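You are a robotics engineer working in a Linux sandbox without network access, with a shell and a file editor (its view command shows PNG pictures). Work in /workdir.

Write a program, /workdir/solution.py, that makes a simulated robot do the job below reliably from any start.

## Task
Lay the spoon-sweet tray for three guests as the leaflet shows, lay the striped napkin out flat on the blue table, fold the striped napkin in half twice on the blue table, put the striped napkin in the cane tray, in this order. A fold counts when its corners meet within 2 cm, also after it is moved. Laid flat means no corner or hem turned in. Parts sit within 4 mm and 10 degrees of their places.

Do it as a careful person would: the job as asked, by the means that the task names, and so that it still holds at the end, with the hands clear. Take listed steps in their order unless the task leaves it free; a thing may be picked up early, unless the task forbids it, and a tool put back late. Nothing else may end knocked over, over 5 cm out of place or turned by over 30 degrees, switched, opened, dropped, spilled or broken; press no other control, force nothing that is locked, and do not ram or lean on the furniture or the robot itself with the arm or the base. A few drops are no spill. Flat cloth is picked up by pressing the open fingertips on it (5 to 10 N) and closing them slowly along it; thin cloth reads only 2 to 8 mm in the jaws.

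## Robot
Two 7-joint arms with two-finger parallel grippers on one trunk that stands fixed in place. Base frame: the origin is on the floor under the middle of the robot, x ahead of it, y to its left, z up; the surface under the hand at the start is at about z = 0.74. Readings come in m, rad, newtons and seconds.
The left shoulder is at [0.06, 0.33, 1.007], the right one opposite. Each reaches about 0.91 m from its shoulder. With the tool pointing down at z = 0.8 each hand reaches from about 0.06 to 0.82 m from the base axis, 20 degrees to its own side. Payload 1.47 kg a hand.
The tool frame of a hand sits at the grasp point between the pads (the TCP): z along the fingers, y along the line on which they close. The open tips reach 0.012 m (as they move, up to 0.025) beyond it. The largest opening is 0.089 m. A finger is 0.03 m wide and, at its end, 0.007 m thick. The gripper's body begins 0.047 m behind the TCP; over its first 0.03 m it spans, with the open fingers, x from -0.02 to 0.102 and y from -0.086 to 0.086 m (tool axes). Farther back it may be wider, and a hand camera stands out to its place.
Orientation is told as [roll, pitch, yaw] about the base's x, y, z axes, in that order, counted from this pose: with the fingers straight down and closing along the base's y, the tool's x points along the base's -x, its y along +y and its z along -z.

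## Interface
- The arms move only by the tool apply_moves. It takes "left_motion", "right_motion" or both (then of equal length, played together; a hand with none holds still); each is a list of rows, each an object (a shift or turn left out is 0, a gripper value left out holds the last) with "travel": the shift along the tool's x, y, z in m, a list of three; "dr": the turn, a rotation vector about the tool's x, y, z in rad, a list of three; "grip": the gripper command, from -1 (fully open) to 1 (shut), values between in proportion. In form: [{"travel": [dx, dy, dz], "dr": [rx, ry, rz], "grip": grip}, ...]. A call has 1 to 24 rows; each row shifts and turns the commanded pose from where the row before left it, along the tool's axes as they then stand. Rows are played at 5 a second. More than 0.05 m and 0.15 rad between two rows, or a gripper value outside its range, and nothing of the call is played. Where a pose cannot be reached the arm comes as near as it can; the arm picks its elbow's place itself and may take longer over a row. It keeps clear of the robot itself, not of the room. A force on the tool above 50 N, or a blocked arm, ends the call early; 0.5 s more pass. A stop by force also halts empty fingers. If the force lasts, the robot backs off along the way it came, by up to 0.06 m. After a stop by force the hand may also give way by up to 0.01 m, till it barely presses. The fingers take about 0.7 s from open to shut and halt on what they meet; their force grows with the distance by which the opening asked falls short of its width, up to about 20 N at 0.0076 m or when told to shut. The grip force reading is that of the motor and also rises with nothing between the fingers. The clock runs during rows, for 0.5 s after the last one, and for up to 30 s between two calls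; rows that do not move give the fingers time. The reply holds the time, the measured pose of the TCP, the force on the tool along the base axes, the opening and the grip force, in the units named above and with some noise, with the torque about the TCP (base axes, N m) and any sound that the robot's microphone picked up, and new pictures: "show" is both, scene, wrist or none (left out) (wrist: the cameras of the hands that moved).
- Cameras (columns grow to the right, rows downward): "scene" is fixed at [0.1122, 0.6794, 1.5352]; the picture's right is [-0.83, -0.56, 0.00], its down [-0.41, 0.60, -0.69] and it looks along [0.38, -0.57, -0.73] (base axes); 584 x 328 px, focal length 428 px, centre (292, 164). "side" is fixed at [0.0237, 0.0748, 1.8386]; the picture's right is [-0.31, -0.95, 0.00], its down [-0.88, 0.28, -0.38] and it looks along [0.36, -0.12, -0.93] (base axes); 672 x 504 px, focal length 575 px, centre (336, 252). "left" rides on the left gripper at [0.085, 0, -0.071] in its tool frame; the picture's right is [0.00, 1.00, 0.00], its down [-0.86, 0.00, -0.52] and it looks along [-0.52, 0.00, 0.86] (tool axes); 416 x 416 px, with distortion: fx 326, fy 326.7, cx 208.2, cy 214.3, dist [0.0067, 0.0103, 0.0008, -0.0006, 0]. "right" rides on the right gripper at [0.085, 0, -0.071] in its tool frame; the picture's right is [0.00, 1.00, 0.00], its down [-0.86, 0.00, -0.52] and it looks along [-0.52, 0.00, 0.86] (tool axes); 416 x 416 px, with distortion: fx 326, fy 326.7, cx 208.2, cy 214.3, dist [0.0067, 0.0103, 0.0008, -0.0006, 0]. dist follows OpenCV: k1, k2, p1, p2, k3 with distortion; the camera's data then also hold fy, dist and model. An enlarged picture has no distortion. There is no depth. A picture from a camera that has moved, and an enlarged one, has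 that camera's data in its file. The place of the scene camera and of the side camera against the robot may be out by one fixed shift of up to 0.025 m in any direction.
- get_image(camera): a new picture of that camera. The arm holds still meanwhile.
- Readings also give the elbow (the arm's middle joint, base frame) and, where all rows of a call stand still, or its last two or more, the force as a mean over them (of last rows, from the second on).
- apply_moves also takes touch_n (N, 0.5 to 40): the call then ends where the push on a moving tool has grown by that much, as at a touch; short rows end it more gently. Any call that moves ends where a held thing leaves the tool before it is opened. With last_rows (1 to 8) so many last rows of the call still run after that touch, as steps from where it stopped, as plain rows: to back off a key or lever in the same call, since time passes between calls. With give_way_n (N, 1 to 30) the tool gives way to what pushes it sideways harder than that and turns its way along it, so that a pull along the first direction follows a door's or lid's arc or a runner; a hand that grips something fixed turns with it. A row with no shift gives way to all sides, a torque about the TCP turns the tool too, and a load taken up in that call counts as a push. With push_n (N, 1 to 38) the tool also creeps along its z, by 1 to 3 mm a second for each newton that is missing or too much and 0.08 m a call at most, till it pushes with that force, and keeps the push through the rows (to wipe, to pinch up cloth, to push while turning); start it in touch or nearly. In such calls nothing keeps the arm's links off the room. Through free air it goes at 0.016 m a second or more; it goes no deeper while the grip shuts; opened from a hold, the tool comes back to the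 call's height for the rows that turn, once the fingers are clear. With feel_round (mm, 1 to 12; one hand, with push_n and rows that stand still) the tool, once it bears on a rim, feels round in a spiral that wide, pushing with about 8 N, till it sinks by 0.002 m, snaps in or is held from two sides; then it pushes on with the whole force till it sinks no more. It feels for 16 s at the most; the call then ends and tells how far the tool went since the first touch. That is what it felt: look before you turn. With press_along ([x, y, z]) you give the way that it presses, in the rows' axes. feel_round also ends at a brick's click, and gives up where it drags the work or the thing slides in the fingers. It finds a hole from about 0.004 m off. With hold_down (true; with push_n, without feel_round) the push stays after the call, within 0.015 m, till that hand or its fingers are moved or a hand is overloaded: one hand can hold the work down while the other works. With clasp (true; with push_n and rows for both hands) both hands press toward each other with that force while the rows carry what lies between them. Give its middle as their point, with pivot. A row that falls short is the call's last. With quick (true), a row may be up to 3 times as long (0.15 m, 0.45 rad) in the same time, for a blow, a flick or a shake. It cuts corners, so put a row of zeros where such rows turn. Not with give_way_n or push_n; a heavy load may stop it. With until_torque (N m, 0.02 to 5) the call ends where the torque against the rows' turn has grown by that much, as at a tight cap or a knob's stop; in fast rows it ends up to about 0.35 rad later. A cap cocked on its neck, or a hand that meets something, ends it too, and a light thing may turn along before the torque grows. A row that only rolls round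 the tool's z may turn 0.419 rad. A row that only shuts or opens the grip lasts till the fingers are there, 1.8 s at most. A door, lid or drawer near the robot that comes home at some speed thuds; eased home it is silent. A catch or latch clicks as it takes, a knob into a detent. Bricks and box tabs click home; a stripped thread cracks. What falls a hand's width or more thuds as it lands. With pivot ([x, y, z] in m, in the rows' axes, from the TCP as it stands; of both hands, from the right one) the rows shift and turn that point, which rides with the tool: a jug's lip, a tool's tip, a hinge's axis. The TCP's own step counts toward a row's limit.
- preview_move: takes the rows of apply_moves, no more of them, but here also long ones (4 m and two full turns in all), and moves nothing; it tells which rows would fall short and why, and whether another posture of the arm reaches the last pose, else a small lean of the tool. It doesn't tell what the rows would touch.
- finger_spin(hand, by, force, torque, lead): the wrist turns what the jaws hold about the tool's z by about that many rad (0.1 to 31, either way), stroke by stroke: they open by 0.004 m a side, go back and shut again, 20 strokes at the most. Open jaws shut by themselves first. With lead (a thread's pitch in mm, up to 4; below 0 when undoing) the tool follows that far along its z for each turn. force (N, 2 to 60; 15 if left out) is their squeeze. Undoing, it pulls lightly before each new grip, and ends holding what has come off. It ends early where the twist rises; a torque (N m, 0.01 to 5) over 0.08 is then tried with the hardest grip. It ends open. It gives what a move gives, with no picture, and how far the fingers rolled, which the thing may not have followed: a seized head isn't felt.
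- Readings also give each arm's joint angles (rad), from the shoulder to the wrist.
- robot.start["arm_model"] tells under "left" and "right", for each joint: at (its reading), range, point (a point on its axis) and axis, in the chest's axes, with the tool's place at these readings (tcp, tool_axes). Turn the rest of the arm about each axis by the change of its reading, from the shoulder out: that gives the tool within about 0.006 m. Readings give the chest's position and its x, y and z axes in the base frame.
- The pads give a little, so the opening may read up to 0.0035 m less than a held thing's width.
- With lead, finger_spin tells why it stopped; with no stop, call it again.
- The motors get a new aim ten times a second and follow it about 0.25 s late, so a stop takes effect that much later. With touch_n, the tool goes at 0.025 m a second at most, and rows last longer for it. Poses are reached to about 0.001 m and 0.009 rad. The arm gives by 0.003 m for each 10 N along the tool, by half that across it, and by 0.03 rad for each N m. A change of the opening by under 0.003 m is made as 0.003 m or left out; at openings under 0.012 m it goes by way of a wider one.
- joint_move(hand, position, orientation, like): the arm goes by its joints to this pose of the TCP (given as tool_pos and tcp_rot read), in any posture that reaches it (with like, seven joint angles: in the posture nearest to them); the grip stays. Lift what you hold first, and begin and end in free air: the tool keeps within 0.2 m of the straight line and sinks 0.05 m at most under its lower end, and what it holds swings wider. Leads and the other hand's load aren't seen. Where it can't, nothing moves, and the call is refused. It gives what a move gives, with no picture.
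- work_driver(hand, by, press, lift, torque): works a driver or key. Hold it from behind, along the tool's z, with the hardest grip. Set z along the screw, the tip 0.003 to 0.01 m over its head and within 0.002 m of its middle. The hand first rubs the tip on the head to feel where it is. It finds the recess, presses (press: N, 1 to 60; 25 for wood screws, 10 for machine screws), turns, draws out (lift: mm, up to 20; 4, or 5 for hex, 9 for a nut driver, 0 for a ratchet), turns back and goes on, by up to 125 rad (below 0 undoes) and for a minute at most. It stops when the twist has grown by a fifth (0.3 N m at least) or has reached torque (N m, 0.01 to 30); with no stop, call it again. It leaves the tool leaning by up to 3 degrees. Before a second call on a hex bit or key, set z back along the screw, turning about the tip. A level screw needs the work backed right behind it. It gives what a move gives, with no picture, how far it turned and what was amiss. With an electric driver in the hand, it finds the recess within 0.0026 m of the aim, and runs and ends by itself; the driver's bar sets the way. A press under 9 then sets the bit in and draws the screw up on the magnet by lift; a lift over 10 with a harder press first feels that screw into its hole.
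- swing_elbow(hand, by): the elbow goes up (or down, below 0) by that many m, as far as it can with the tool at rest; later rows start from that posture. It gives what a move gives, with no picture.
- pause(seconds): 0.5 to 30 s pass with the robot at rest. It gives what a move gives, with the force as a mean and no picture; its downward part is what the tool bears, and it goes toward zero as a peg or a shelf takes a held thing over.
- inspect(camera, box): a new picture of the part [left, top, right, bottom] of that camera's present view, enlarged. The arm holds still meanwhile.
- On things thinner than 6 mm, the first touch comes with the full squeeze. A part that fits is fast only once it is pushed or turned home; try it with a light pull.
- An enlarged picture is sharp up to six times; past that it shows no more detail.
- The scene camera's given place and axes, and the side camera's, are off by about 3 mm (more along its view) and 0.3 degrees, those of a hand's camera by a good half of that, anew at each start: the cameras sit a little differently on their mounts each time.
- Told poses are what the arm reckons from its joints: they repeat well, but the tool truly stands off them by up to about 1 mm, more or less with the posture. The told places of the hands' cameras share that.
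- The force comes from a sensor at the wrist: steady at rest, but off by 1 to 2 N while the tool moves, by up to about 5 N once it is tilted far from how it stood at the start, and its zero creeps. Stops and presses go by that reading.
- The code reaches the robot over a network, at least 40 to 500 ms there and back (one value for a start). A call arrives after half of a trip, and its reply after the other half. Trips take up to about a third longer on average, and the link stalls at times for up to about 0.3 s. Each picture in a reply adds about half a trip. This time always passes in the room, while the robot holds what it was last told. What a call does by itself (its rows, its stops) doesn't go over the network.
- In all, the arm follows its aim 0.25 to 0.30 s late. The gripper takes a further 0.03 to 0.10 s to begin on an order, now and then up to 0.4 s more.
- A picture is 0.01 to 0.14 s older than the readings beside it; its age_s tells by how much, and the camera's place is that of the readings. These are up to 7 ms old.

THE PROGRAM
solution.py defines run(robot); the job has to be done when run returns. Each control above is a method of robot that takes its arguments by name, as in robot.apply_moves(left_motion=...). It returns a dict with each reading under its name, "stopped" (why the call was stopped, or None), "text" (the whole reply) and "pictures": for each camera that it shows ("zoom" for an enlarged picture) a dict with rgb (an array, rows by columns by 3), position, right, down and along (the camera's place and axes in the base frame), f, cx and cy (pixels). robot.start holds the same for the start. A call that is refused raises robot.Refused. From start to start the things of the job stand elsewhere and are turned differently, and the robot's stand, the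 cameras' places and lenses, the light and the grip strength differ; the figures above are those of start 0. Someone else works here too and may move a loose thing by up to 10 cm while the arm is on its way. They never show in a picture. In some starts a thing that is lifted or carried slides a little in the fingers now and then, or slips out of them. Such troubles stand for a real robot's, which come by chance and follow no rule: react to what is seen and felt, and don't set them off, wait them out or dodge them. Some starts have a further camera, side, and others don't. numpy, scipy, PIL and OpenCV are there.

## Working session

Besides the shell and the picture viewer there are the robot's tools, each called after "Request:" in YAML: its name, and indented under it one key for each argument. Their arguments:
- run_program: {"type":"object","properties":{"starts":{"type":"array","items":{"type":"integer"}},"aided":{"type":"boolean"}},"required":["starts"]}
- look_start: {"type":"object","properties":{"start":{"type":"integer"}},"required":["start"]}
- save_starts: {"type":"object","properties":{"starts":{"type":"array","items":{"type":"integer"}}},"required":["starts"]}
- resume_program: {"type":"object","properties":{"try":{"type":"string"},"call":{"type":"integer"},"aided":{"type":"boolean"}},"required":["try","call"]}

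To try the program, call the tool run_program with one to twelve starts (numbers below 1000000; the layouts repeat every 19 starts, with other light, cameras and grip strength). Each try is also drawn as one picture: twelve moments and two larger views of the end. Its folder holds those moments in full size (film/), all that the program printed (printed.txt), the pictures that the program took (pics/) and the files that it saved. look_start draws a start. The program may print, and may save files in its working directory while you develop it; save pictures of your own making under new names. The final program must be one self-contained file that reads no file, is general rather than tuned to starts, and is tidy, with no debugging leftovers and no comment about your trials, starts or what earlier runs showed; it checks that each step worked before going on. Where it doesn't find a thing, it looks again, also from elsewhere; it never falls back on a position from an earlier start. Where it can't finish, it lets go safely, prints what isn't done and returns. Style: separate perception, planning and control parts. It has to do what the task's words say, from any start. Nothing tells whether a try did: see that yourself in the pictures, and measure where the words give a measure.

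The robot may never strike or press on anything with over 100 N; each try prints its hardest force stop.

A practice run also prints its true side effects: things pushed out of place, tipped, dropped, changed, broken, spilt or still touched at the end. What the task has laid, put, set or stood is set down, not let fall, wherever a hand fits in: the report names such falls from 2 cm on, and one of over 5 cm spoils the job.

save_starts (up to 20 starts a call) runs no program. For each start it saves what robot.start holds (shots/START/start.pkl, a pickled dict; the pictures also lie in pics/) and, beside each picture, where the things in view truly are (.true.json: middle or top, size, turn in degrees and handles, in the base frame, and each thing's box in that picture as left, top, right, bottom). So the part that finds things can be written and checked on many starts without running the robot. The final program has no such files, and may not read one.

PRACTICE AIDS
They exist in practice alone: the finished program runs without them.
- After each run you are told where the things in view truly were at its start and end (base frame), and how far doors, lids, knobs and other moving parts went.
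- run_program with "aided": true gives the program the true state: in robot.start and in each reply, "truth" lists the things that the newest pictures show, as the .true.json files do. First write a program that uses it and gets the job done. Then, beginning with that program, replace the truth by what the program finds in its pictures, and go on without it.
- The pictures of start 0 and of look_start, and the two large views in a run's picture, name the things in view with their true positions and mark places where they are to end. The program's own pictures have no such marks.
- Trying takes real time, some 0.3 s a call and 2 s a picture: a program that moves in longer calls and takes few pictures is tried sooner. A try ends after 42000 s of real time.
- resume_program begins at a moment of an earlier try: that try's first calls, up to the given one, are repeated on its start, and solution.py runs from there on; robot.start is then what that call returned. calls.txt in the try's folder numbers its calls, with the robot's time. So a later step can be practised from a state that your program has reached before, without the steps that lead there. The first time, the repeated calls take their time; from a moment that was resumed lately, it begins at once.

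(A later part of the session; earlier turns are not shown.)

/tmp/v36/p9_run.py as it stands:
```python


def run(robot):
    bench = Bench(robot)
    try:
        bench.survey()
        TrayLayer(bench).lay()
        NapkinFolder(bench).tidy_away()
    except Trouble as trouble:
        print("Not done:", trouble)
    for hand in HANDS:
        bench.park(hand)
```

```bash
cd /workdir/dev; cat p6_napkin.py p9_run.py; cat debug.py
```

```text
ROUNDS = 110


class NapkinFolder:
    """Spreads the napkin, folds it twice and lays it in the cane tray."""

    def __init__(self, bench, check_tray):
        self.bench, self.arms, self.scene, self.check_tray = bench, bench.arms, bench.scene, check_tray
        self.site = self.pivot = self.basket_home = self.basket_aside = self.doubted = None
        self.shunned, self.wiped, self.spines = [], [], []
        self.last_share, self.may_turn, self.flipped = None, True, False
        self.stalls = self.nearly_flat = self.vain_wipes = 0

    def tidy_away(self):
        self.plan_room()
        try:
            self.fold_and_stow()
        finally:
            persist("the cane tray is not back in its place", self.slide_basket, self.basket_home)

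    def fold_and_stow(self):
        """Goes on from each shape that looks right, and back to spreading from any other."""
        for _ in range(ROUNDS):
            self.make_room()
            cloth, folds = self.view(), len(self.spines)
            try:
                if not cloth.lies_folded(folds, 0.002 * (folds == 0 and self.nearly_flat > 12)) or folds == 2 and not self.is_neat(cloth):
                    (self.give_up_folds if folds else self.flatten)(cloth)
                elif folds < 2:
                    (self.fold_across if folds else self.fold)(cloth)
                else:
                    return self.stow(cloth)
            except Setback as setback:
                note('SETBACK', setback)
                continue
        raise Trouble("the napkin is not " + ("laid flat and folded", "folded twice", "in the cane tray")[len(self.spines)])

    def is_neat(self, cloth):
        """Takes a close look at the napkin folded twice."""
        corner = corner_handle(cloth, self.spines)
        return cloth.lies_smooth(self.bench.look("right", cloth.view.square_round(cloth.box().corners())), corner.xy, corner.inward)

    def give_up_folds(self, cloth):
        """Slides a napkin that is folded amiss back from the table's edge, to be spread again by its open corners."""
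        self.shunned = [corner for spine in self.spines for corner in cloth.corners_toward(spine)]
        self.spines, self.stalls, self.may_turn = [], 0, True
        stops = [xy for xy in lane(self.scene.table)[::-1] if xy[1] > cloth.centre[1] + 0.03]
        if stops:
            self.slide(cloth, [(xy, 0.0) for xy in (*stops, folding_place(self.site))])

    def others(self):
        return [solid for solid in self.scene.solids() if solid is not self.scene.basket]

    def plan_room(self):
        """Chooses where the napkin is to lie, and where the cane tray is to stand for the time being."""
        bench, scene = self.bench, self.scene
        bench.take_turn("right")
        bench.calibrate("right", scene.basket)
        self.site, self.basket_home = plan_site(scene.table, self.others()), scene.basket.xy.copy()
        note('SITE', self.site.xy, self.site.yaw)
        self.pivot = plan_pivot(self.site, self.others())
        self.basket_aside = scene.basket.xy + plan_shift(scene.basket, self.site, self.pivot, scene.table, self.others())

    def make_room(self):
        if dist(self.scene.basket.xy, self.basket_aside) > 0.016:
            persist("the cane tray is in the napkin's way", self.slide_basket, self.basket_aside)

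    def find_basket(self):
        bench, scene = self.bench, self.scene
        bench.take_turn("right")
        bench.travel("right", overview_pose("right", scene.basket.xy, 0.33), MAX_OPENING)
        view = bench.look("right")
        if not scene.refresh(view, scene.basket):
            bench.survey()
            raise Setback("the cane tray is not where it was")
        return view

    def slide_basket(self, goal):
        arms, bench = self.arms, self.bench
        for _ in range(3):
            stripes, basket = stripes_in(self.find_basket(), self.scene), self.scene.basket
            shift = goal - basket.xy
            if np.linalg.norm(shift) < 0.012:
                return
            grasp = rim_grasp(basket, shift, self.others(), stripes)
            bench.travel("right", grasp.at_height(0.08), 0.022)
            arms.go("right", grasp.at_height(0.055))
            if arms.go("right", grasp, touch_n=5) == "done":
                arms.set_opening(["right"], 0.0, rows=4)
                note('RIM', arms.opening("right"), shift)
                if arms.opening("right") > 0.003:
                    arms.go("right", arms.pose("right").moved(shift), speed=0.1)
                    basket.xy = basket.xy + arms.pose("right").xy - grasp.xy
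                arms.set_opening(["right"], 0.016)
            arms.go("right", arms.pose("right").at_height(0.09))
        raise Setback("it does not follow the hand")

    def view(self):
        """Looks down on the napkin, from other places again until all of it is in the picture."""
        bench, scene = self.bench, self.scene
        for turn in (0.0, 0.0, 0.7, -0.7, 0.0):
            bench.take_turn("right")
            bench.travel("right", overview_pose("right", scene.napkin, 0.46, turn), MAX_OPENING)
            self.arms.unwind("right")
            cloth = Cloth([bench.look("right")], Grid.around(scene.napkin, 0.3, 0.001), scene)
            if cloth.found:
                scene.napkin = cloth.centre
            else:
                bench.survey()
            if cloth.whole:
                note('CLOTH', cloth, self.arms.robot.n)
                return cloth
        raise Trouble("the napkin is not to be seen in full")

    def touch_down(self, hand):
        """Lowers the fingertips until they touch close over the table."""
        for _ in range(3):
            self.arms.go(hand, self.arms.pose(hand).at_height(0.015), speed=0.02, touch_n=2)
            if self.arms.pose(hand).height < TIP_LENGTH + 0.007:
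                return
        if self.arms.pose(hand).height > TIP_LENGTH + 0.013 and self.arms.opening(hand) > 0.03:
            self.rise([hand for hand in HANDS if self.arms.pose(hand).height < 0.1])
            self.bench.survey()
            raise Setback("the fingers met something")

    def work_jaws(self, shifts, opening, push, rows):
        """Opens or shuts jaws that press on the table, while the hands shift over it."""
        arms = self.arms
        for hand in shifts:
            self.touch_down(hand)
        ramps = {hand: np.linspace(grip_command(arms.opening(hand)), grip_command(opening), rows + 1)[1:] for hand in shifts}
        steps = {hand: [*(shift @ arms.pose(hand).R[:2, :2] / rows).tolist(), 0.0] for hand, shift in shifts.items()}
        arms.play({hand: [STILL] * int(push / 5 + 1) + [{"grip": float(grip), "travel": steps[hand]} for grip in ramp]
                   for hand, ramp in ramps.items()}, push_n=push)

    def come_over(self, cloth, poses, opening):
        """Brings the hands close over poses on the cloth, if it still lies as it was seen."""
        hands = sorted(poses, reverse=True)
        for hand in hands:
            self.bench.travel(hand, poses[hand].at_height(0.13 if reach_margin(hand, poses[hand]) > 0.02 else 0.075), opening)
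        if cloth and not cloth.same_as(self.doubted) and not cloth.agrees_with(self.bench.look(hands[0]), self.scene):
            self.doubted = cloth
            raise Setback("it was moved")
        self.doubted = None
        self.arms.follow({hand: [poses[hand].at_height(0.042)] for hand in hands}, speed=0.12)

    def pinch_up(self, cloth, carry):
        """Pinches the cloth where a carry begins."""
        arms, hands, style = self.arms, list(carry.pinches), next(iter(carry.pinches.values())).style
        self.come_over(cloth, {hand: carry.start_pose(hand) for hand in hands}, style.opening)
        self.work_jaws({hand: pinch.shift for hand, pinch in carry.pinches.items()}, 0.0, style.push, round(style.opening / 0.005))
        if arms.readings["stopped"]:
            arms.set_opening(hands, 0.0, rows=3, push_n=style.push)
        note('PINCH', *['%s%.1f' % (hand[0], 1000 * arms.opening(hand)) for hand in hands], carry.margin, style)
        if min(arms.opening(hand) for hand in hands) < 0.0006:
            self.undo_pinches(carry)
            raise Setback("the jaws missed it")

    def undo_pinches(self, carry, wider=0.0):
        """Opens the jaws on the table, so that the cloth between the fingers lies flat again."""
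        opening = next(iter(carry.pinches.values())).style.opening
        shifts = {hand: pinch.shift_to_open(hand, self.arms.pose(hand), wider) for hand, pinch in carry.pinches.items()}
        self.work_jaws(shifts, opening + wider, 3, 7)
        self.rise(shifts)

    def rise(self, hands):
        self.arms.follow({hand: [self.arms.pose(hand).moved(up=0.07)] for hand in hands}, speed=0.15)

    def trace(self, carry, lines, speed=0.15):
        self.arms.follow_through(carry.poses(lines), speed)

    def stretch(self, carry):
        """Draws the hands apart until the hem between them is taut, and gives the span at which it just is not."""
        arms = self.arms
        arms.follow(carry.poses(carry.down[:1]), speed=0.012, touch_n=2)
        tips = [arms.pose(hand).p + TIP_LENGTH * arms.pose(hand).R[:, 2] for hand in HANDS]
        taut = (arms.force("right") - arms.force("left")) @ unit(tips[0] - tips[1]) / 2
        note('SPAN', carry.up[-1].span, dist(*tips), taut)
        return dist(*tips) - 0.003 - 0.001 * np.clip(taut, 0, 10)

    def flatten(self, cloth):
        """Wipes over a flaw in a napkin that is nearly flat, for as long as that helps. A flaw that outlasts
        wiping and spreading is tucked under, so the napkin is turned over. Any other napkin is spread."""
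        flaw, solids = cloth.flaw(), self.scene.solids()
        if cloth.share > 0.94 and cloth.has_size(0, slack=0.012) and DEEPEST_FLAWS[0] <= flaw.depth < 0.04:
            self.nearly_flat += 1
            wipe = plan_wipe(flaw, solids)
            if wipe.margin > 0 and all(dist(flaw.xy, old.xy) > 0.04 or flaw.depth < old.depth - 0.0025 for old in self.wiped):
                return self.wipe(cloth, flaw, wipe)
            self.vain_wipes += 1
            flip = self.vain_wipes > (flaw.depth < 0.011) and plan_flip(cloth, flaw, self.site, solids)
            if flip and flip.margin > -0.002:
                return self.flip(cloth, flip)
        self.spread(cloth)

    def flip(self, cloth, carry):
        """Lays the napkin with its free hem upside down, for the next spreading to take it by that hem."""
        note('FLIP', carry.down[-1], carry.margin)
        self.pinch_up(cloth, carry)
        self.trace(carry, carry.up + carry.down)
        self.undo_pinches(carry)
        self.scene.napkin, self.shunned, self.wiped = self.site.xy, [carry.down[2].end(hand) for hand in HANDS], []
        self.last_share, self.vain_wipes, self.may_turn, self.flipped = 0.4, 0, False, True

    def wipe(self, cloth, flaw, wipe):
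        arms, hand = self.arms, wipe.hand
        note('WIPE', hand, flaw, wipe.margin)
        self.bench.take_turn(hand)
        self.come_over(cloth, {hand: wipe.poses[0]}, WIPE_OPENINGS[0])
        self.touch_down(hand)
        rows = [dict(row_between(a, b), grip=grip_command(opening))
                for a, b, opening in zip(wipe.poses, wipe.poses[1:], WIPE_OPENINGS[1:])]
        arms.play({hand: [STILL] * 4 + rows}, push_n=5)
        self.rise([hand])
        self.wiped.append(flaw)

    def slide(self, cloth, stops):
        """Presses on the napkin and takes it through stops, each a place and the turn up to there."""
        stroke = plan_sliding([(cloth.centre, 0.0), *stops], self.scene.table, self.scene.solids())
        arms, hand = self.arms, stroke.hand
        note('TURN', hand, stops[-1][1], stroke.margin)
        if stroke.margin < -0.005:
            return
        self.bench.take_turn(hand)
        self.come_over(cloth, {hand: stroke.poses[0]}, PRESS_OPENING)
        arms.raise_elbow(hand)
        self.touch_down(hand)
        arms.play({hand: [STILL] * 3}, push_n=4)
        first = arms.pose(hand)
        arms.go(hand, *(pose.at_height(first.height) for pose in stroke.poses[1:]), speed=0.08, push_n=4)
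        goal, turn = arms.pose(hand).xy, arms.pose(hand).yaw - first.yaw
        self.rise([hand])
        self.shunned = [goal + turn2(turn) @ (spot - cloth.centre) for spot in self.shunned]
        self.scene.napkin, self.spines = goal, [spine + turn for spine in self.spines]

    def turn(self, cloth, angle, goal):
        self.slide(cloth, [*turning_at(self.pivot, angle), (goal, angle)])

    def spread(self, cloth):
        """Lays the napkin out by two of its tips, or else by one. Where that brings no gain, the pinch is varied."""
        first = self.last_share is None
        self.shunned, self.wiped = self.shunned + [flaw.xy for flaw in self.wiped[-1:]], []
        self.stalls = 0 if first or cloth.share > min(self.last_share + 0.06, 0.85) else self.stalls + 1
        self.last_share = cloth.share
        style, carry = OTHER_STYLES[(self.stalls - 1) % len(OTHER_STYLES)] if self.stalls else PLAIN, None
        stuck, self.flipped = self.flipped or self.stalls > 0 or cloth.share > 0.85 and not cloth.has_size(0), False
        setting = stuck, style, self.site, self.scene.table, self.scene.solids()
        if not first and self.stalls % 4 != 3 and cloth.share > 0.32:
            carry, turn = choose_spreading(cloth, self.shunned, *setting)
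            askew, off_site = abs(turn) > 0.3, dist(cloth.centre, self.site.xy) > 0.012
            turning = askew and self.may_turn and cloth.share < 0.94 or (askew or off_site) and not carry and cloth.share > 0.7
            self.may_turn = not turning
            if turning:
                self.turn(cloth, turn, self.site.xy)
                cloth = self.view()
                carry, _ = choose_spreading(cloth, self.shunned, *setting)
        if carry:
            self.pinch_up(cloth, carry)
            self.shunned = [carry.down[-1].end(hand) for hand in HANDS]
            self.trace(carry, carry.up, 0.18)
            span = self.stretch(carry)
            self.trace(carry, [replace(line, span=span) for line in carry.down])
        else:
            tip = choose_tug(cloth, self.shunned, first)
            carry = plan_tug(cloth, tip, style, 0.3 if self.stalls > 1 or self.shunned else 0.0, self.site, self.scene.solids())
            note('TUG', tip, carry.down[0], carry.margin)
            self.pinch_up(cloth, carry)
            self.shunned = []
            self.trace(carry, carry.up + carry.down, 0.15)
        self.undo_pinches(carry, WIDER_TO_SPREAD)
        self.scene.napkin = self.site.xy

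    def fold(self, cloth):
        carry = plan_fold(cloth, self.site, self.scene.table, self.scene.solids())
        if carry.margin < -0.008:
            return self.turn(cloth, wrap(self.site.yaw - cloth.box().yaw, np.pi / 2), self.site.xy)
        self.check_tray()
        note('FOLD', carry.up[0], carry.down[-1], carry.margin)
        self.pinch_up(cloth, carry)
        self.trace(carry, carry.up + carry.down, 0.12)
        self.let_go_of_spine()
        self.spines, self.scene.napkin = [carry.down[-1].yaw], carry.down[-1].moved(-0.05, 0).middle
        self.shunned, self.wiped, self.last_share, self.vain_wipes = [], [], 1.0, 0

    def let_go_of_spine(self):
        arms = self.arms
        arms.set_opening(HANDS, 0.012 + max(map(arms.opening, HANDS)), rows=3)
        arms.follow({hand: [pose.at(pose.p - 0.035 * pose.R[:, 2]), pose.at(pose.p - 0.05 * pose.R[:, 2] + 0.06 * UP)]
                     for hand, pose in zip(HANDS, map(arms.pose, HANDS))}, speed=0.1)
        arms.set_opening(HANDS, 0.04)

    def fold_across(self, cloth):
        """A pinch on the table is not sure of both layers. So the jaws take one end by its faces, and lay it on the other."""
        length = dist(*cloth.corners_toward(self.spines[0] + np.pi))
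        handle = self.take(cloth, lambda cloth: end_handle(cloth, self.spines[0], length))
        self.arms.follow_through({"right": plan_turnover(handle, length)}, 0.08)
        self.let_go_of_corner()
        self.spines = [handle.inward - np.pi / 2, handle.inward + np.pi]
        self.scene.napkin = handle.xy + turn2(handle.inward) @ (0.75 * length, -0.04)

    def stow(self, cloth):
        def handle_of(cloth):
            return corner_handle(cloth, self.spines)

        scene = self.scene
        if plan_stowing(scene.basket, self.others()).margin < 0.02:
            self.push_out(cloth, handle_of)
            persist("the cane tray is out of reach", self.slide_basket, toward_home(scene.basket, self.basket_home, scene.napkin))
            cloth = self.view()
        self.arms.follow_through({"right": plan_hoisting(self.take(cloth, handle_of))}, 0.1)
        self.lay_in_basket()
        if not lies_stowed(self.find_basket(), scene):
            self.fetch()
            raise Setback("it does not lie folded in the cane tray")

    def push_out(self, cloth, handle_of):
        """Slides the folded napkin until a handle of it juts out over the table's edge, and gives that as it then lies."""
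        table, ahead, edge = self.scene.table, heading(SCOOP_YAW), scooping_place(self.scene.table)
        for _ in range(5):
            if not cloth.fits_box(len(self.spines)):
                break
            handle = handle_of(cloth)
            turn, seen = wrap(SCOOP_YAW - handle.inward), edge - (edge_error(cloth.view, table, edge), 0.0)
            overhang = (seen[0] - handle.xy[0]) / ahead[0]
            note('OVERHANG', overhang, seen, handle.xy, turn)
            if abs(overhang - handle.overhang) < 0.0045 and abs(turn) < 0.1 and dist(handle.xy + overhang * ahead, seen) < 0.012:
                return replace(handle, overhang=overhang)
            stops = [(xy, 0.0) for xy in lane(table) if xy[1] < cloth.centre[1]] or turning_at(cloth.centre, turn * (abs(turn) > 0.5))
            self.slide(cloth, [*stops, (seen - handle.overhang * ahead + turn2(turn) @ (cloth.centre - handle.xy), turn)])
            cloth = self.view()
        raise Setback("it does not lie ready at the table's edge")

    def take(self, cloth, handle_of):
        """Takes all layers of a handle by their faces, and gives the handle as it lay."""
        arms = self.arms
        for _ in range(3):
            handle = self.push_out(cloth, handle_of)
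            poses = plan_scoop(handle)
            self.bench.travel("right", poses[0], SCOOP_OPENING)
            if arms.go("right", *poses[1:3], speed=0.08) == "done" and arms.go("right", *poses[3:], speed=0.03) == "done":
                self.work_upper_finger(0.0, 9)
                note('SCOOP %.1f' % (1000 * arms.opening("right")))
                if arms.opening("right") > 0.0015:
                    return handle
                self.let_go_of_corner()
            else:
                arms.go("right", poses[1].at_height(arms.pose("right").height), poses[0], speed=0.08)
            cloth = self.view()
        self.give_up_folds(cloth)
        raise Setback("the jaws missed it")

    def work_upper_finger(self, opening, rows):
        """Opens or shuts the right hand's leaning jaws with the lower fingertip staying where it is."""
        arms = self.arms
        openings, lower = np.linspace(arms.opening("right"), opening, rows + 1), -np.sign(arms.pose("right").R[2, 1])
        tips = np.array([(0.0, lower * width / 2, tip_length(width)) for width in openings])
        arms.play({"right": [{"travel": (before - after).tolist(), "grip": grip_command(width)}
                             for before, after, width in zip(tips, tips[1:], openings[1:])] + [STILL] * 2})

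    def let_go_of_corner(self):
        self.work_upper_finger(0.018, 3)
        pose = self.arms.pose("right")
        self.arms.go("right", *(pose.moved(-back * unit(pose.lean), up) for back, up in ((0.022, 0.012), (0.05, 0.03), (0.06, 0.08))), speed=0.06)

    def lay_in_basket(self):
        arms, scene = self.arms, self.scene
        yaw = bearing(scene.basket.xy - SHOULDER["right"][:2]) + 1.3
        arms.go("right", viewing_pose(lifted(scene.basket.xy, 0), 0.38, yaw, CAMERA_PITCH), speed=0.12)
        pose = arms.pose("right")
        hanging = Thing(Kind("napkin", (0.1, 0.025), 0.0, HANGING_DIAGONAL + 0.03), pose.xy, pose.yaw, pose.height - HANGING_DIAGONAL - 0.03)
        scene.refresh(self.bench.look("right"), scene.basket, [hanging], least_shift=0.004)
        stroke = plan_stowing(scene.basket, self.others())
        note('STOW', stroke.poses[-1], stroke.margin)
        arms.follow_through({"right": [stroke.poses[0].at_height(max(stroke.poses[0].height, pose.height)), *stroke.poses]}, 0.1)
        self.let_go_of_corner()

    def fetch(self):
        """Takes the napkin back to its site, if it lies on the cane tray."""
        self.spines = []
        self.make_room()
        stripes = stripes_in(self.find_basket(), self.scene)
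        if stripes:
            carry = plan_fetching(stripes, self.scene.basket, self.site, self.others())
            persist("the napkin is not folded", self.pinch_up, None, carry)
            self.trace(carry, carry.up + carry.down)
            self.undo_pinches(carry)
            self.scene.napkin = self.site.xy


def run(robot):
    bench, steps = Bench(robot), ["the tray is not laid", "the napkin is not laid flat, folded and stowed"]
    try:
        bench.survey()
        tray = TrayLayer(bench)
        tray.lay()
        steps.pop(0)
        NapkinFolder(bench, tray.straighten_forks).tidy_away()
        tray.straighten_forks()
    except (Trouble, robot.Refused) as trouble:
        print(f"Not done: {', and '.join(steps)} ({trouble}).")
    finally:
        bench.stand_down()

# ---- debug wrapper (not in the final program)
import pickle as _pk, time as _time, builtins as _bi, traceback as _tb
_log = open('log.txt', 'w'); _T0 = _time.time()
def note(*a):
    if a and a[0] == 'HANG':
        if OPT.get('watch'):
            r = a[1]; A = Arms(r); A.readings = r.last; m = (A.pose('left').p + A.pose('right').p) / 2 - [0, 0, 0.14]; p = _SPY[0].start0
            d = m - p['position']; u = p['cx'] + p['f'] * (d @ p['right']) / (d @ p['along']); v = p['cy'] + p['f'] * (d @ p['down']) / (d @ p['along'])
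            try: r.inspect(camera='scene', box=[int(max(u - 85, 0)), int(max(v - 85, 0)), int(min(u + 85, 584)), int(min(v + 85, 328))]); note('SNAP hang', r.n)
            except Exception as e: note(e)
        return
    if a and a[0] == 'CLOTH':
        c = a[1]; t = [t for t in _SPY[0].truth or [] if t['name'] == 'striped napkin']; C = np.array(t[0]['own_corners']) if t else None
        return note('SNAP view', a[2], 'share %.2f' % c.share, 'box', np.round(2000 * np.sort(c.box().kind.half)).astype(int), 'd', round(1000 * c.flaw().depth),
                    *(['T', t[0]['lies_open'], [round(dist(C[i], C[j]) * 1000) for i, j in ((0, 1), (1, 2), (2, 3), (3, 0), (0, 2), (1, 3))], 'z', np.round((C[:, 2] - .74) * 1000).astype(int)] if t else []))
    with np.printoptions(precision=4, suppress=True, linewidth=200):
        _bi.print(*[round(x, 4) if isinstance(x, float) else x for x in a], file=_log); _log.flush()
Pose.__repr__ = lambda s: 'P(%.4f %.4f h%.4f y%.2f l%.2f,%.2f)' % (s.p[0], s.p[1], s.p[2]-TABLE_Z, s.yaw, *s.lean)
class Spy:
    def __init__(s, robot):
        s._r = robot; s.start = robot.start; s.Refused = robot.Refused; s.n = 0; s.last = robot.start; s.truth = robot.start.get('truth'); s.tag = ''; s.start0 = robot.start.get('pictures', {}).get('scene')
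    def __getattr__(s, name):
        f = getattr(s._r, name)
        def call(**kw):
            rep = f(**kw); s.n += 1
            import sys
            fr = sys._getframe(1); chain = []
            while fr and len(chain) < 9: chain.append(fr.f_code.co_name); fr = fr.f_back
            chain = [c for c in chain if c not in ('play', 'follow', 'go', 'picture', 'run', '_run', '<module>', '_run_code', '_run_module_as_main','<listcomp>','<genexpr>')][:3]
            if 'time_s' in rep:
                s.last = rep; A = Arms(s); A.readings = rep
                hs = [h for h in HANDS if h + '_motion' in kw or kw.get('hand') == h] or (list(HANDS) if name == 'pause' else [])
                ex = [l[:30]+'..'+l[-80:] if 'reach' in l else l[:75] for l in rep['text'].split('\n') if not l.startswith(('time_s','left_','right_','chest','left joints','right joints','stops so'))]
                ex = ['touch' if 'force on the tool changed' in e else e for e in ex]
                note('  #%d t%.0f/%.0f %s' % (s.n, rep['time_s'], _time.time()-_T0, '<'.join(chain)), *['%s %r F%s w%.4f g%.0f' % (h[0].upper(), A.pose(h), str(rep[h+'_ft_force']).replace(' ',''), rep[h+'_width'], rep[h+'_grip_force']) for h in hs], *ex)
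            for k, p in rep.get('pictures', {}).items():
                s.truth = rep.get('truth')
                _pk.dump(dict(p, truth=rep.get('truth'), camera=kw.get('camera'), box=kw.get('box'), readings={a: b for a, b in s.last.items() if a.startswith(('left_', 'right_', 'time'))}, chain=chain), open('c%03d.pkl' % s.n, 'wb'))
                nap = [t for t in rep.get('truth') or [] if t['name'] == 'striped napkin']
                note('  #%d pic %s %s' % (s.n, kw.get('camera'), '<'.join(chain)), *([str(nap[0]['own_corners']).replace(' ',''), nap[0]['lies_open']] if nap and s.tag == 'cloth' else []))
            return rep
        return call
_refresh = Scene.refresh
def _spy_refresh(self, view, thing, held=(), **kw):
    masked = view.without([o for o in (*self.upright(), *held) if o is not thing]); before = (thing.xy, thing.yaw)
    r = _refresh(self, view, thing, held, **kw)
    n = _SPY[0].n; _pk.dump(dict(n=n, kind=thing.kind.name, before=before, after=(thing.xy, thing.yaw), lift=thing.lift, clear=np.packbits(masked.clear), eye=view.eye, axes=view.axes, ok=r), open('f%03d_%s.pk' % (n, thing.kind.name[-4:]), 'wb'))
    return r
Scene.refresh = _spy_refresh
_align = Scene.align_tray
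def _spy_align(self, view, landmark, *held):
    masked = view.without([*self.upright(), *held]); b = self.tray.xy; r = _align(self, view, landmark, *held); n = _SPY[0].n
    _pk.dump(dict(n=n, kind=landmark.kind.name, radius=landmark.kind.radius, before=(landmark.xy, landmark.yaw), after=(landmark.xy + self.tray.xy - b, landmark.yaw), lift=0, clear=np.packbits(masked.clear), eye=view.eye, axes=view.axes, ok=r), open('f%03d_align.pk' % n, 'wb'))
    return r
Scene.align_tray = _spy_align
_SPY = []
_run = run
def run(robot):
    try:
        _SPY.append(Spy(robot)); return _run(_SPY[0])
    except Exception:
        note(_tb.format_exc()); raise

Tip.__repr__ = lambda s: 'Tip(%.3f %.3f t%.1f l%.2f)' % (*s.xy, s.turn, s.likeness)
Line.__repr__ = lambda s: 'Line(%.3f %.3f y%.2f s%.3f h%.3f)' % (*s.middle, s.yaw, s.span, s.height)
def ticket():
    import os
    for i in range(100):
        try: os.close(os.open('/workdir/dev/tickets/%d' % i, os.O_CREAT | os.O_EXCL)); return i
        except FileExistsError: pass
def save(name, *things):
    _pk.dump(things, open(name, 'wb'))
```

```bash
cd /workdir/dev; cat p2b_napkin.py p4_control.py
```

```text
NAPKIN_SIDE = 0.27
NAPKIN = Kind("napkin", (NAPKIN_SIDE / 2, NAPKIN_SIDE / 2), 0.0, 0.002, period=np.pi / 2)
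SHORTEST_SIDES = np.array([(0.264, 0.264), (0.122, 0.255), (0.12, 0.12)])
LONGEST_SIDES = np.array([(0.29, 0.29), (0.15, 0.292), (0.152, 0.158)])
DEEPEST_FLAWS = (0.0068, 0.0092, 0.016)
STRIPE_FROM_HEM = {True: 0.0445, False: 0.032}
STRIPE_PITCH, STRIPE_WIDTH = 0.0485, 0.013
REDNESS = np.array([1.0, -1.0, 0.0])


def is_cloth(colour):
    return colour @ WARMTH > 0.3


def crooked_share(xy, red, yaw):
    """The share of these points whose colour does not go with straight stripes that run about along or across a way."""
    ways = heading(yaw + np.add.outer((0, np.pi / 2), np.arange(-0.12, 0.121, 0.01)).ravel())
    waves = np.exp(2j * np.pi * xy[red] @ ways / STRIPE_PITCH).sum(0)
    best = np.abs(waves).argmax()
    beside = np.abs(wrap(xy @ ways[:, best] - np.angle(waves[best]) * STRIPE_PITCH / (2 * np.pi), STRIPE_PITCH)) - STRIPE_WIDTH / 2
    return (np.where(red, beside, -beside) > 0.003).sum() / max(len(xy), 1)


@dataclass
class Tip:
    """A place where the napkin's outline juts out: the way it points, the angle that the outline turns by,
    and how much it looks like one of the napkin's own corners."""
    xy: np.ndarray
    outward: np.ndarray
    turn: float
    likeness: float


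@dataclass
class Flaw:
    """A place on the napkin's proper outline, and how far inside of it the cloth ends."""
    xy: np.ndarray
    outward: np.ndarray
    depth: float


class Cloth:
    """The napkin as views from above show it: the patch of warm colour on the table that has the most red in it."""

    def __init__(self, views, grid, scene):
        self.grid, self.view = grid, views[0]
        in_picture = colour_field(views, grid, 0.001, lambda colour: 1) > 0
        views = [view.without(scene.solids()) for view in views]
        warm, gap = colour_field(views, grid, 0.001, is_cloth) > 0.5, scene.table.gap(grid.xy)
        warm = warm & (gap < -0.013) | ndimage.binary_opening(warm & (gap < -0.002), iterations=7)
        self.red = colour_field(views, grid, 0.001, lambda colour: np.clip((colour @ REDNESS - 0.5) / 0.4, 0, 1))
        labels, count = ndimage.label(ndimage.binary_opening(warm, iterations=2))
        reds = ndimage.sum_labels(self.red, labels, np.arange(1, count + 2))
        self.mask = ndimage.binary_fill_holes(labels == reds.argmax() + 1)
        self.share = self.mask.sum() * (grid.cell / NAPKIN_SIDE) ** 2
        self.found = self.share > 0.08
        self.whole = self.found and in_picture[ndimage.binary_dilation(self.mask, iterations=3)].all()
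        self.inside = (ndimage.distance_transform_edt(self.mask) - ndimage.distance_transform_edt(~self.mask)) * grid.cell
        if self.found:
            self.centre = grid.xy[self.mask].mean(0)
            self.outline = grid.xy[self.mask & ~ndimage.binary_erosion(self.mask)]

    def box(self):
        return box_round(self.outline)

    def corners(self):
        """The outline's four outermost points, counterclockwise."""
        ways = heading(self.box().yaw + (np.arange(4) + 0.5) * np.pi / 2)
        return self.outline[(self.outline @ ways).argmax(0)]

    def corners_toward(self, way):
        """The two corners of the side that faces a way."""
        return sorted(self.corners(), key=lambda corner: corner @ heading(way))[2:]

    def tips(self):
        """The places that stay outermost over a wide range of directions, counterclockwise."""
        ways = heading(np.arange(120) * np.pi / 60)
        outermost, tips = self.outline[(self.outline @ ways).argmax(0)], []
        close = np.linalg.norm(outermost[:, None] - outermost, axis=-1) < 0.008
        while close.sum(1).max() >= 8:
            group = close[close.sum(1).argmax()].copy()
            outward = unit(ways[:, group].sum(1))
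            xy = self.outline[(self.outline @ outward).argmax()]
            tips.append(Tip(xy, outward, group.sum() * np.pi / 60, self.corner_likeness(xy)))
            close[group] = close[:, group] = False
        return sorted(tips, key=lambda tip: bearing(tip.outward))

    def corner_likeness(self, xy):
        """How well two hems at a right angle, with the first stripe at its proper distance, fit at a point."""
        spots = xy + patch((-0.002, 0, 0.002), (-0.002, 0, 0.002))
        angles, short, best = np.arange(0, 2 * np.pi, 0.06), np.linspace(0.003, 0.024, 6), 0.0
        cloth, red = self.mask.astype(np.float32), self.red
        for red_hem, mirror in itertools.product((True, False), (1, -1)):
            stripe = STRIPE_FROM_HEM[red_hem]
            long = np.linspace(0.003, stripe + 0.005, 10)
            tests = [(1 - cloth, patch(short - 0.004, (-0.003, -0.007))), (1 - cloth, patch((-0.003, -0.007), long - 0.004)),
                     (cloth, patch(short, 0.002)), (cloth, patch(0.002, long)),
                     (cloth - red, patch(short[:4], np.linspace(0.008, stripe - 0.01, 4))),
                     (red, patch(short[:4], (stripe - 0.003, stripe + 0.003))),
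                     (0.3 + 0.7 * red if red_hem else 1 - red, patch(short, 0.0015))]
            axes = np.stack([heading(angles).T, mirror * heading(angles + np.pi / 2).T], 1)
            shares = [self.grid.read(layer, spots[:, None, None] + points @ axes).mean(-1) for layer, points in tests]
            best = max(best, np.prod(shares, 0).max())
        return best

    def frame(self):
        """The points where straight lines along the four sides meet."""
        corners, lines = self.corners(), []
        for a, b in zip(corners, np.roll(corners, -1, 0)):
            along, across = ((self.outline - a) @ turn2(bearing(b - a))).T
            on_side = (np.abs(along - dist(a, b) / 2) < 0.43 * dist(a, b) + 0.002) & (np.abs(across) < 0.05)
            along, across = np.append(along[on_side], (0, 1e-3 + dist(a, b))), np.append(across[on_side], (0, 0))
            slope, offset = 0.0, np.median(across)
            for _ in range(6):
                slope, offset = np.polyfit(along, across, 1, w=1 / np.hypot(1, (across - slope * along - offset) / 0.002))
            normal = turn2(bearing(b - a)) @ (-slope, 1)
            lines.append((*normal, normal @ a + offset))
        pairs = [np.array([lines[k - 1], lines[k]]) for k in range(4)]
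        return np.array([np.linalg.lstsq(pair[:, :2], pair[:, 2], rcond=None)[0] for pair in pairs])

    def bluntness(self, way):
        """How wide the outline is at its very end in a way."""
        left, middle, right = ((self.outline @ heading(way + aside)).max() for aside in (0.5, 0.0, -0.5))
        return (left + right - 2 * np.cos(0.5) * middle) / np.sin(0.5)

    def flaw(self):
        """The place where the napkin falls shortest of its frame, or where a corner is blunt."""
        frame = self.frame()
        spots = np.vstack(np.linspace(frame, np.roll(frame, 1, 0), 40))
        depths = -self.grid.read(self.inside, spots)
        depths[:4] = np.maximum(depths[:4], [0.55 * self.bluntness(self.diagonal(bearing(xy - self.centre))) for xy in frame])
        worst = spots[depths.argmax()]
        ranges = np.linalg.norm(self.outline - worst, axis=1)
        near = self.outline[ranges < 1.15 * ranges.min() + 1e-4].mean(0)
        return Flaw(worst, unit(unit(worst - near) + unit(worst - self.centre)), depths.max())

    def diagonal(self, about):
        """The way of the diagonal that runs nearest to a given way."""
        return about + wrap(self.box().yaw + np.pi / 4 - about, np.pi / 2)

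    def has_size(self, folds, slack=0.0):
        """Whether the sides are as long as those of the napkin folded so many times."""
        framed, outer = (np.sort(np.linalg.norm(four - np.roll(four, 1, 0), axis=1)) for four in (self.frame(), self.corners()))
        return ((framed > SHORTEST_SIDES[folds].repeat(2) - slack).all()
                and (np.maximum(framed, outer) < LONGEST_SIDES[folds].repeat(2) + slack).all())

    def fits_box(self, folds):
        """Whether the rectangle round the napkin is about that of the one folded so many times, even if a corner droops."""
        sides = 2 * np.sort(self.box().kind.half)
        return (0.9 * SHORTEST_SIDES[folds] < sides).all() and (sides < LONGEST_SIDES[folds] + 0.005).all()

    def lies_folded(self, folds, slack=0.0):
        """Whether the outline is that of the napkin folded so many times, with no corner or hem turned in."""
        return self.has_size(folds, slack) and self.flaw().depth < DEEPEST_FLAWS[folds] + slack

    def lies_smooth(self, close_view, corner, inward):
        """Whether the top layers of the napkin folded twice lie flat out to its open corner:
        a layer that is turned back or rucked breaks the stripes, and a curled corner has another shade."""
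        colour, seen = close_view.sample(lifted(self.grid.xy, 0.004))
        redness, from_sides = colour @ REDNESS, (self.grid.xy - corner) @ turn2(inward - np.pi / 4)
        face = seen & (self.inside > 0.009) & (from_sides.min(-1) > 0.012)
        crooked = crooked_share(self.grid.xy[face], redness[face] > 0.8, inward - np.pi / 4)
        plain = seen & (self.inside > 0.003) & ~ndimage.binary_dilation(redness > 0.62)
        shade = ndimage.gaussian_filter((colour[..., 0] - np.median(colour[plain, 0])) * plain, 0.0025 / self.grid.cell)
        shade = shade[np.abs(np.linalg.norm(from_sides, axis=-1) - 0.025) < 0.015]
        note('SMOOTH crooked %.4f shade %.2f %.2f' % (crooked, shade.min(), shade.max()))
        return crooked < 0.003 and np.abs(shade).max() < 0.145

    def same_as(self, other):
        return other is not None and np.abs(other.grid.read(other.inside, self.outline)).mean() < 0.004

    def agrees_with(self, view, scene):
        """Whether a closer view still shows the napkin's edge where it was."""
        colour, seen = view.without(scene.solids()).sample(lifted(self.grid.xy, 0.001))
        band = seen & (np.abs(np.abs(self.inside) - 0.012) < 0.005) & (scene.table.gap(self.grid.xy) < -0.005)
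        return band.sum() < 300 or (is_cloth(colour) == self.mask)[band].mean() > (0.85 if self.share > 0.9 else 0.72)


def edge_error(view, table, near):
    """How much farther out than it is thought to be a view shows the table's edge round a point of it."""
    grid = Grid.around(near, 0.16, 0.001)
    top = ndimage.binary_opening(colour_field([view], grid, 0.0, is_table) > 0.5, iterations=2)
    gap = table.gap(grid.xy)
    outermost = np.where(top & (gap < 0.015), gap, -1.0).max(0)
    found = outermost[(outermost > -0.012) & (table.gap(grid.xy[-1]) < -0.02)]
    return float(np.median(found)) if len(found) > 30 else 0.0


def stripes_in(view, scene):
    """The smallest rectangle round the napkin's stripes near the cane tray, or None if none lie in that tray."""
    grid = Grid.around(scene.basket.xy, 0.16, 0.001)
    view = view.without([solid for solid in scene.solids() if solid is not scene.basket])
    red = grid.xy[ndimage.binary_opening(colour_field([view], grid, 0.01, lambda colour: colour @ REDNESS > 1.0) > 0.5, iterations=2)]
    if (scene.basket.gap(red) < -0.01).sum() > 200:
        return box_round(red)


def lies_stowed(view, scene):
    """Whether straight stripes, as long as those of the napkin folded twice, lie within the cane tray."""
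    stripes = stripes_in(view, scene)
    if stripes is None or min(stripes.kind.half) < 0.028 or abs(max(stripes.kind.half) - NAPKIN_SIDE / 4) > 0.011:
        return False
    face = stripes.outward(patch(*(np.arange(-half, half, 0.001) for half in np.minimum(stripes.kind.half, 0.05))))
    crooked = crooked_share(face, view.sample(lifted(face[None], 0.01))[0][0] @ REDNESS > 0.8, stripes.yaw)
    note('STOWED', stripes.kind.half, scene.basket.inward(stripes.xy), crooked)
    return scene.basket.gap(stripes.corners()).max() < 0.0 and crooked < 0.05

# ======================================================================================
# Control
# ======================================================================================

ROW_TIME = 0.2
ROWS_PER_CALL = 24
ROW_TURN = 0.14
STILL = {"travel": [0.0, 0.0, 0.0]}
HOVER = 0.095


def grip_command(opening):
    return float(np.clip(1 - 2 * opening / MAX_OPENING, -1, 1))


def row_between(a, b):
    return {"travel": (a.R.T @ (b.p - a.p)).tolist(), "dr": Rotation.from_matrix(a.R.T @ b.R).as_rotvec().tolist()}


class Arms:
    """Moves the hands along straight stretches and keeps the newest readings."""

    def __init__(self, robot):
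        self.robot = robot
        self.readings = robot.start

    def pose(self, hand):
        p = np.array(self.readings[hand + "_tool_pos"])
        R = Rotation.from_euler("xyz", self.readings[hand + "_tcp_rot"]).as_matrix() @ TOOL_DOWN
        last_joint = self.readings[hand + "_joint angles"][6] * (1 if hand == "left" else -1)
        return Pose.from_axes(p, R, bearing(p - 0.2 * R[:, 2] - SHOULDER[hand]) + np.pi + last_joint)

    def opening(self, hand):
        return self.readings[hand + "_width"]

    def squeeze(self, hand):
        return self.readings[hand + "_grip_force"]

    def force(self, hand):
        return np.array(self.readings[hand + "_ft_force"])

    def play(self, rows, **options):
        """Plays rows and tells how the call ended: done, touch, lost, short or blocked."""
        self.readings = self.robot.apply_moves(**{hand + "_motion": r for hand, r in rows.items()}, **options)
        stopped = self.readings["stopped"]
        if stopped:
            return "touch" if "as was asked" in stopped else "lost" if "held" in stopped else "blocked"
        return "short" if "out of reach" in self.readings["text"] else "done"

    def rows(self, ways, speed, opening=None):
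        """Rows of equal number that take each hand through its poses."""
        tracks = {hand: [self.pose(hand)] for hand in ways}
        for goals in zip(*ways.values()):
            goals = {hand: wound(hand, goal) for hand, goal in zip(ways, goals)}
            steps = 1
            for hand, b in goals.items():
                a = tracks[hand][-1]
                steps = max(steps, dist(a.p, b.p) / (speed * ROW_TIME),
                            (abs(b.yaw - a.yaw) + dist(a.lean, b.lean)) / ROW_TURN)
            steps = int(np.ceil(steps))
            for hand, b in goals.items():
                a = tracks[hand][-1]
                tracks[hand] += [a.mix(b, (i + 1) / steps) for i in range(steps)]
        grip = {} if opening is None else {"grip": grip_command(opening)}
        return {hand: [dict(row_between(a, b), **grip) for a, b in zip(track, track[1:])] for hand, track in tracks.items()}

    def follow(self, ways, speed=0.22, opening=None, **options):
        rows = self.rows(ways, speed, opening)
        count = len(next(iter(rows.values())))
        for first in range(0, count, ROWS_PER_CALL):
            outcome = self.play({hand: r[first:first + ROWS_PER_CALL] for hand, r in rows.items()}, **options)
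            if outcome != "done":
                return outcome
        return "done"

    def follow_through(self, ways, speed):
        """Follows ways also on from where a call ended early, since the jaws' hold on thin cloth is not always felt."""
        lead = next(iter(ways))
        while ways[lead] and self.follow(ways, speed) not in ("done", "blocked"):
            note('TRACE', self.readings['stopped'])
            nearest = np.argmin([dist(pose.p, self.pose(lead).p) for pose in ways[lead]])
            ways = {hand: way[max(nearest, 1):] for hand, way in ways.items()}

    def go(self, hand, *poses, **options):
        return self.follow({hand: poses}, **options)

    def settle(self, hand, pose, point=(0.0, 0.0, 0.0), tolerance=0.0004):
        """Takes out what the joints' friction leaves of a move, judged at a point that rides with the tool."""
        for _ in range(4):
            now = self.pose(hand)
            off = pose.p + pose.R @ point - now.p - now.R @ point
            if np.linalg.norm(off * [1, 1, 0.3]) < tolerance:
                break
            self.go(hand, now.at(now.p + off))

    def set_opening(self, hands, opening, rows=2, **options):
        """Opens or shuts the jaws evenly over a number of rows."""
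        ramps = {hand: np.linspace(grip_command(self.opening(hand)), grip_command(opening), rows + 1)[1:]
                 for hand in hands}
        return self.play({hand: [{"grip": float(g)} for g in ramp] for hand, ramp in ramps.items()}, **options)

    def rest(self, seconds=0.5):
        self.readings = self.robot.pause(seconds=seconds)

    def raise_elbow(self, hand):
        """Swings the elbow back over the line from shoulder to hand if it has drifted aside."""
        pose = self.pose(hand)
        ahead = unit((pose.p - 0.247 * pose.R[:, 2] - SHOULDER[hand])[:2])
        elbow = np.array(self.readings[hand + "_elbow"]) - SHOULDER[hand]
        if abs(ahead[0] * elbow[1] - ahead[1] * elbow[0]) > 0.06:
            try:
                self.readings = self.robot.swing_elbow(hand=hand, by=0.15)
            except self.robot.Refused:
                pass

    def unwind(self, hand):
        """Where the shoulder has wound up, brings it back with the hand staying where it is, high in free air."""
        joints, pose = list(self.readings[hand + "_joint angles"]), self.pose(hand)
        if abs(joints[2]) > 0.6:
            joints[:3] = -SIDE[hand] * bearing(arm_links(hand, pose)[0]), 0.0, 0.0
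            joints[4] = 0.0
            try:
                self.readings = self.robot.joint_move(hand=hand, position=self.readings[hand + "_tool_pos"],
                                                      orientation=self.readings[hand + "_tcp_rot"], like=joints)
            except self.robot.Refused:
                pass
            note('UNWIND', hand, self.readings[hand + "_joint angles"])

    def picture(self, hand, box=None):
        if box:
            return self.robot.inspect(camera=hand, box=box)["pictures"]["zoom"]
        return self.robot.get_image(camera=hand)["pictures"][hand]


class Setback(Exception):
    """An attempt that failed in a way that another one may mend."""


def persist(complaint, step, *arguments, attempts=6):
    """Repeats a step after each setback, and gives up with the complaint in the end."""
    for _ in range(attempts):
        try:
            return step(*arguments)
        except Setback as setback:
            note('SETBACK', setback)
            reason = setback
    raise Trouble(f"{complaint}: {reason}")


class Bench:
    """The arms, their cameras and the scene: looking, and getting about."""

    def __init__(self, robot):
        self.arms, self.scene = Arms(robot), Scene()
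        self.mounts = {hand: np.zeros(6) for hand in HANDS}
        self.tints = {hand: TABLE_TINT for hand in HANDS}
        self.calibrated = set()

    def look(self, hand, box=None):
        arms = self.arms
        view = View(arms.picture(hand, box), hand, arms.pose(hand), arms.opening(hand), self.mounts[hand], self.tints[hand])
        self.tints[hand] = view.tint
        return view

    def travel(self, hand, goal, opening=None, load=np.zeros((0, 3))):
        """Takes a hand, with the points of its load, over whatever stands in between."""
        arms = self.arms
        body = np.vstack([hand_points(arms.opening(hand) if opening is None else opening), load])
        for attempt in range(3):
            if attempt:
                arms.raise_elbow(hand)
                arms.go(hand, arms.pose(hand).moved(0.02 * unit(EASY_REACH[hand] - arms.pose(hand).xy), 0.005), speed=0.06)
            route = plan_route(hand, arms.pose(hand), goal, body, self.scene.solids())
            if opening is not None and route[0].height > arms.pose(hand).height + 0.005:
                arms.go(hand, route[0])
            if arms.go(hand, *route, opening=opening) != "short" or dist(arms.pose(hand).p, goal.p) < 0.01:
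                break

    def park(self, hand):
        if dist(self.arms.pose(hand).p, PARKED[hand].p) > 0.02:
            self.travel(hand, PARKED[hand])
        self.arms.unwind(hand)

    def take_turn(self, hand):
        """Clears the table for one hand."""
        self.park(HANDS[hand == "left"])

    def survey(self):
        """Looks the whole table over with both hands, from other places again while something is missing."""
        arms = self.arms
        arms.follow({hand: [arms.pose(hand).at_height(0.36)] for hand in HANDS})
        arms.follow({hand: [survey_pose(hand, SURVEY_SPOTS[hand][0], 0.1)] for hand in HANDS}, opening=MAX_OPENING)
        for shift, slant in ((0.0, 0.1), (0.06, -0.1)):
            views = []
            for hand in HANDS:
                arms.raise_elbow(hand)
                for spot in SURVEY_SPOTS[hand]:
                    arms.go(hand, survey_pose(hand, np.add(spot, shift), slant))
                    views.append(self.look(hand))
                arms.go(hand, PARKED[hand])
            if self.scene.survey(views, strays=shift > 0):
                break
        note('survey', [(t.kind.name, t.xy, round(t.yaw, 2), round(t.score, 2)) for t in self.scene.standing()])

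    def calibrate(self, hand, tray):
        """Finds how a hand's camera truly sits, from views of a tray with the tool turned on the spot."""
        if hand in self.calibrated:
            return
        views = []
        for pose in calibration_poses(hand, tray, self.scene.solids()):
            self.travel(hand, pose, MAX_OPENING)
            view, before = self.look(hand), tray.xy
            if self.scene.refresh(view, tray):
                views = (views if dist(before, tray.xy) < 0.009 else []) + [view.without(self.scene.upright())]
        if len(views) >= 3:
            mount = np.zeros(6)
            found = fit(views, tray, (0.008, 0.004, 0.002, 0.002), mount=mount)
            note('mount', hand, mount * 1000, found.score)
            if found.score > 0.7 and np.linalg.norm(mount[:3]) < 0.006:
                tray.xy, tray.yaw, self.mounts[hand] = found.xy, found.yaw, mount
                self.calibrated.add(hand)

    def let_go(self, hand, opening):
        """Opens the jaws and draws them up off what they held."""
        arms = self.arms
        arms.set_opening([hand], opening, rows=4)
        arms.go(hand, arms.pose(hand).moved(up=0.04), speed=0.08)
        arms.go(hand, arms.pose(hand).moved(up=HOVER - 0.04))

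    def stand_down(self):
        """Lowers whatever the hands still hold until it rests, lets go of it, and clears the table."""
        arms = self.arms
        for hand in HANDS:
            if arms.squeeze(hand) > 4 and arms.opening(hand) > 0.001:
                arms.go(hand, arms.pose(hand).at_height(0.03), speed=0.02, touch_n=4)
                self.let_go(hand, arms.opening(hand) + 0.015)
        for hand in HANDS:
            self.park(hand)
```

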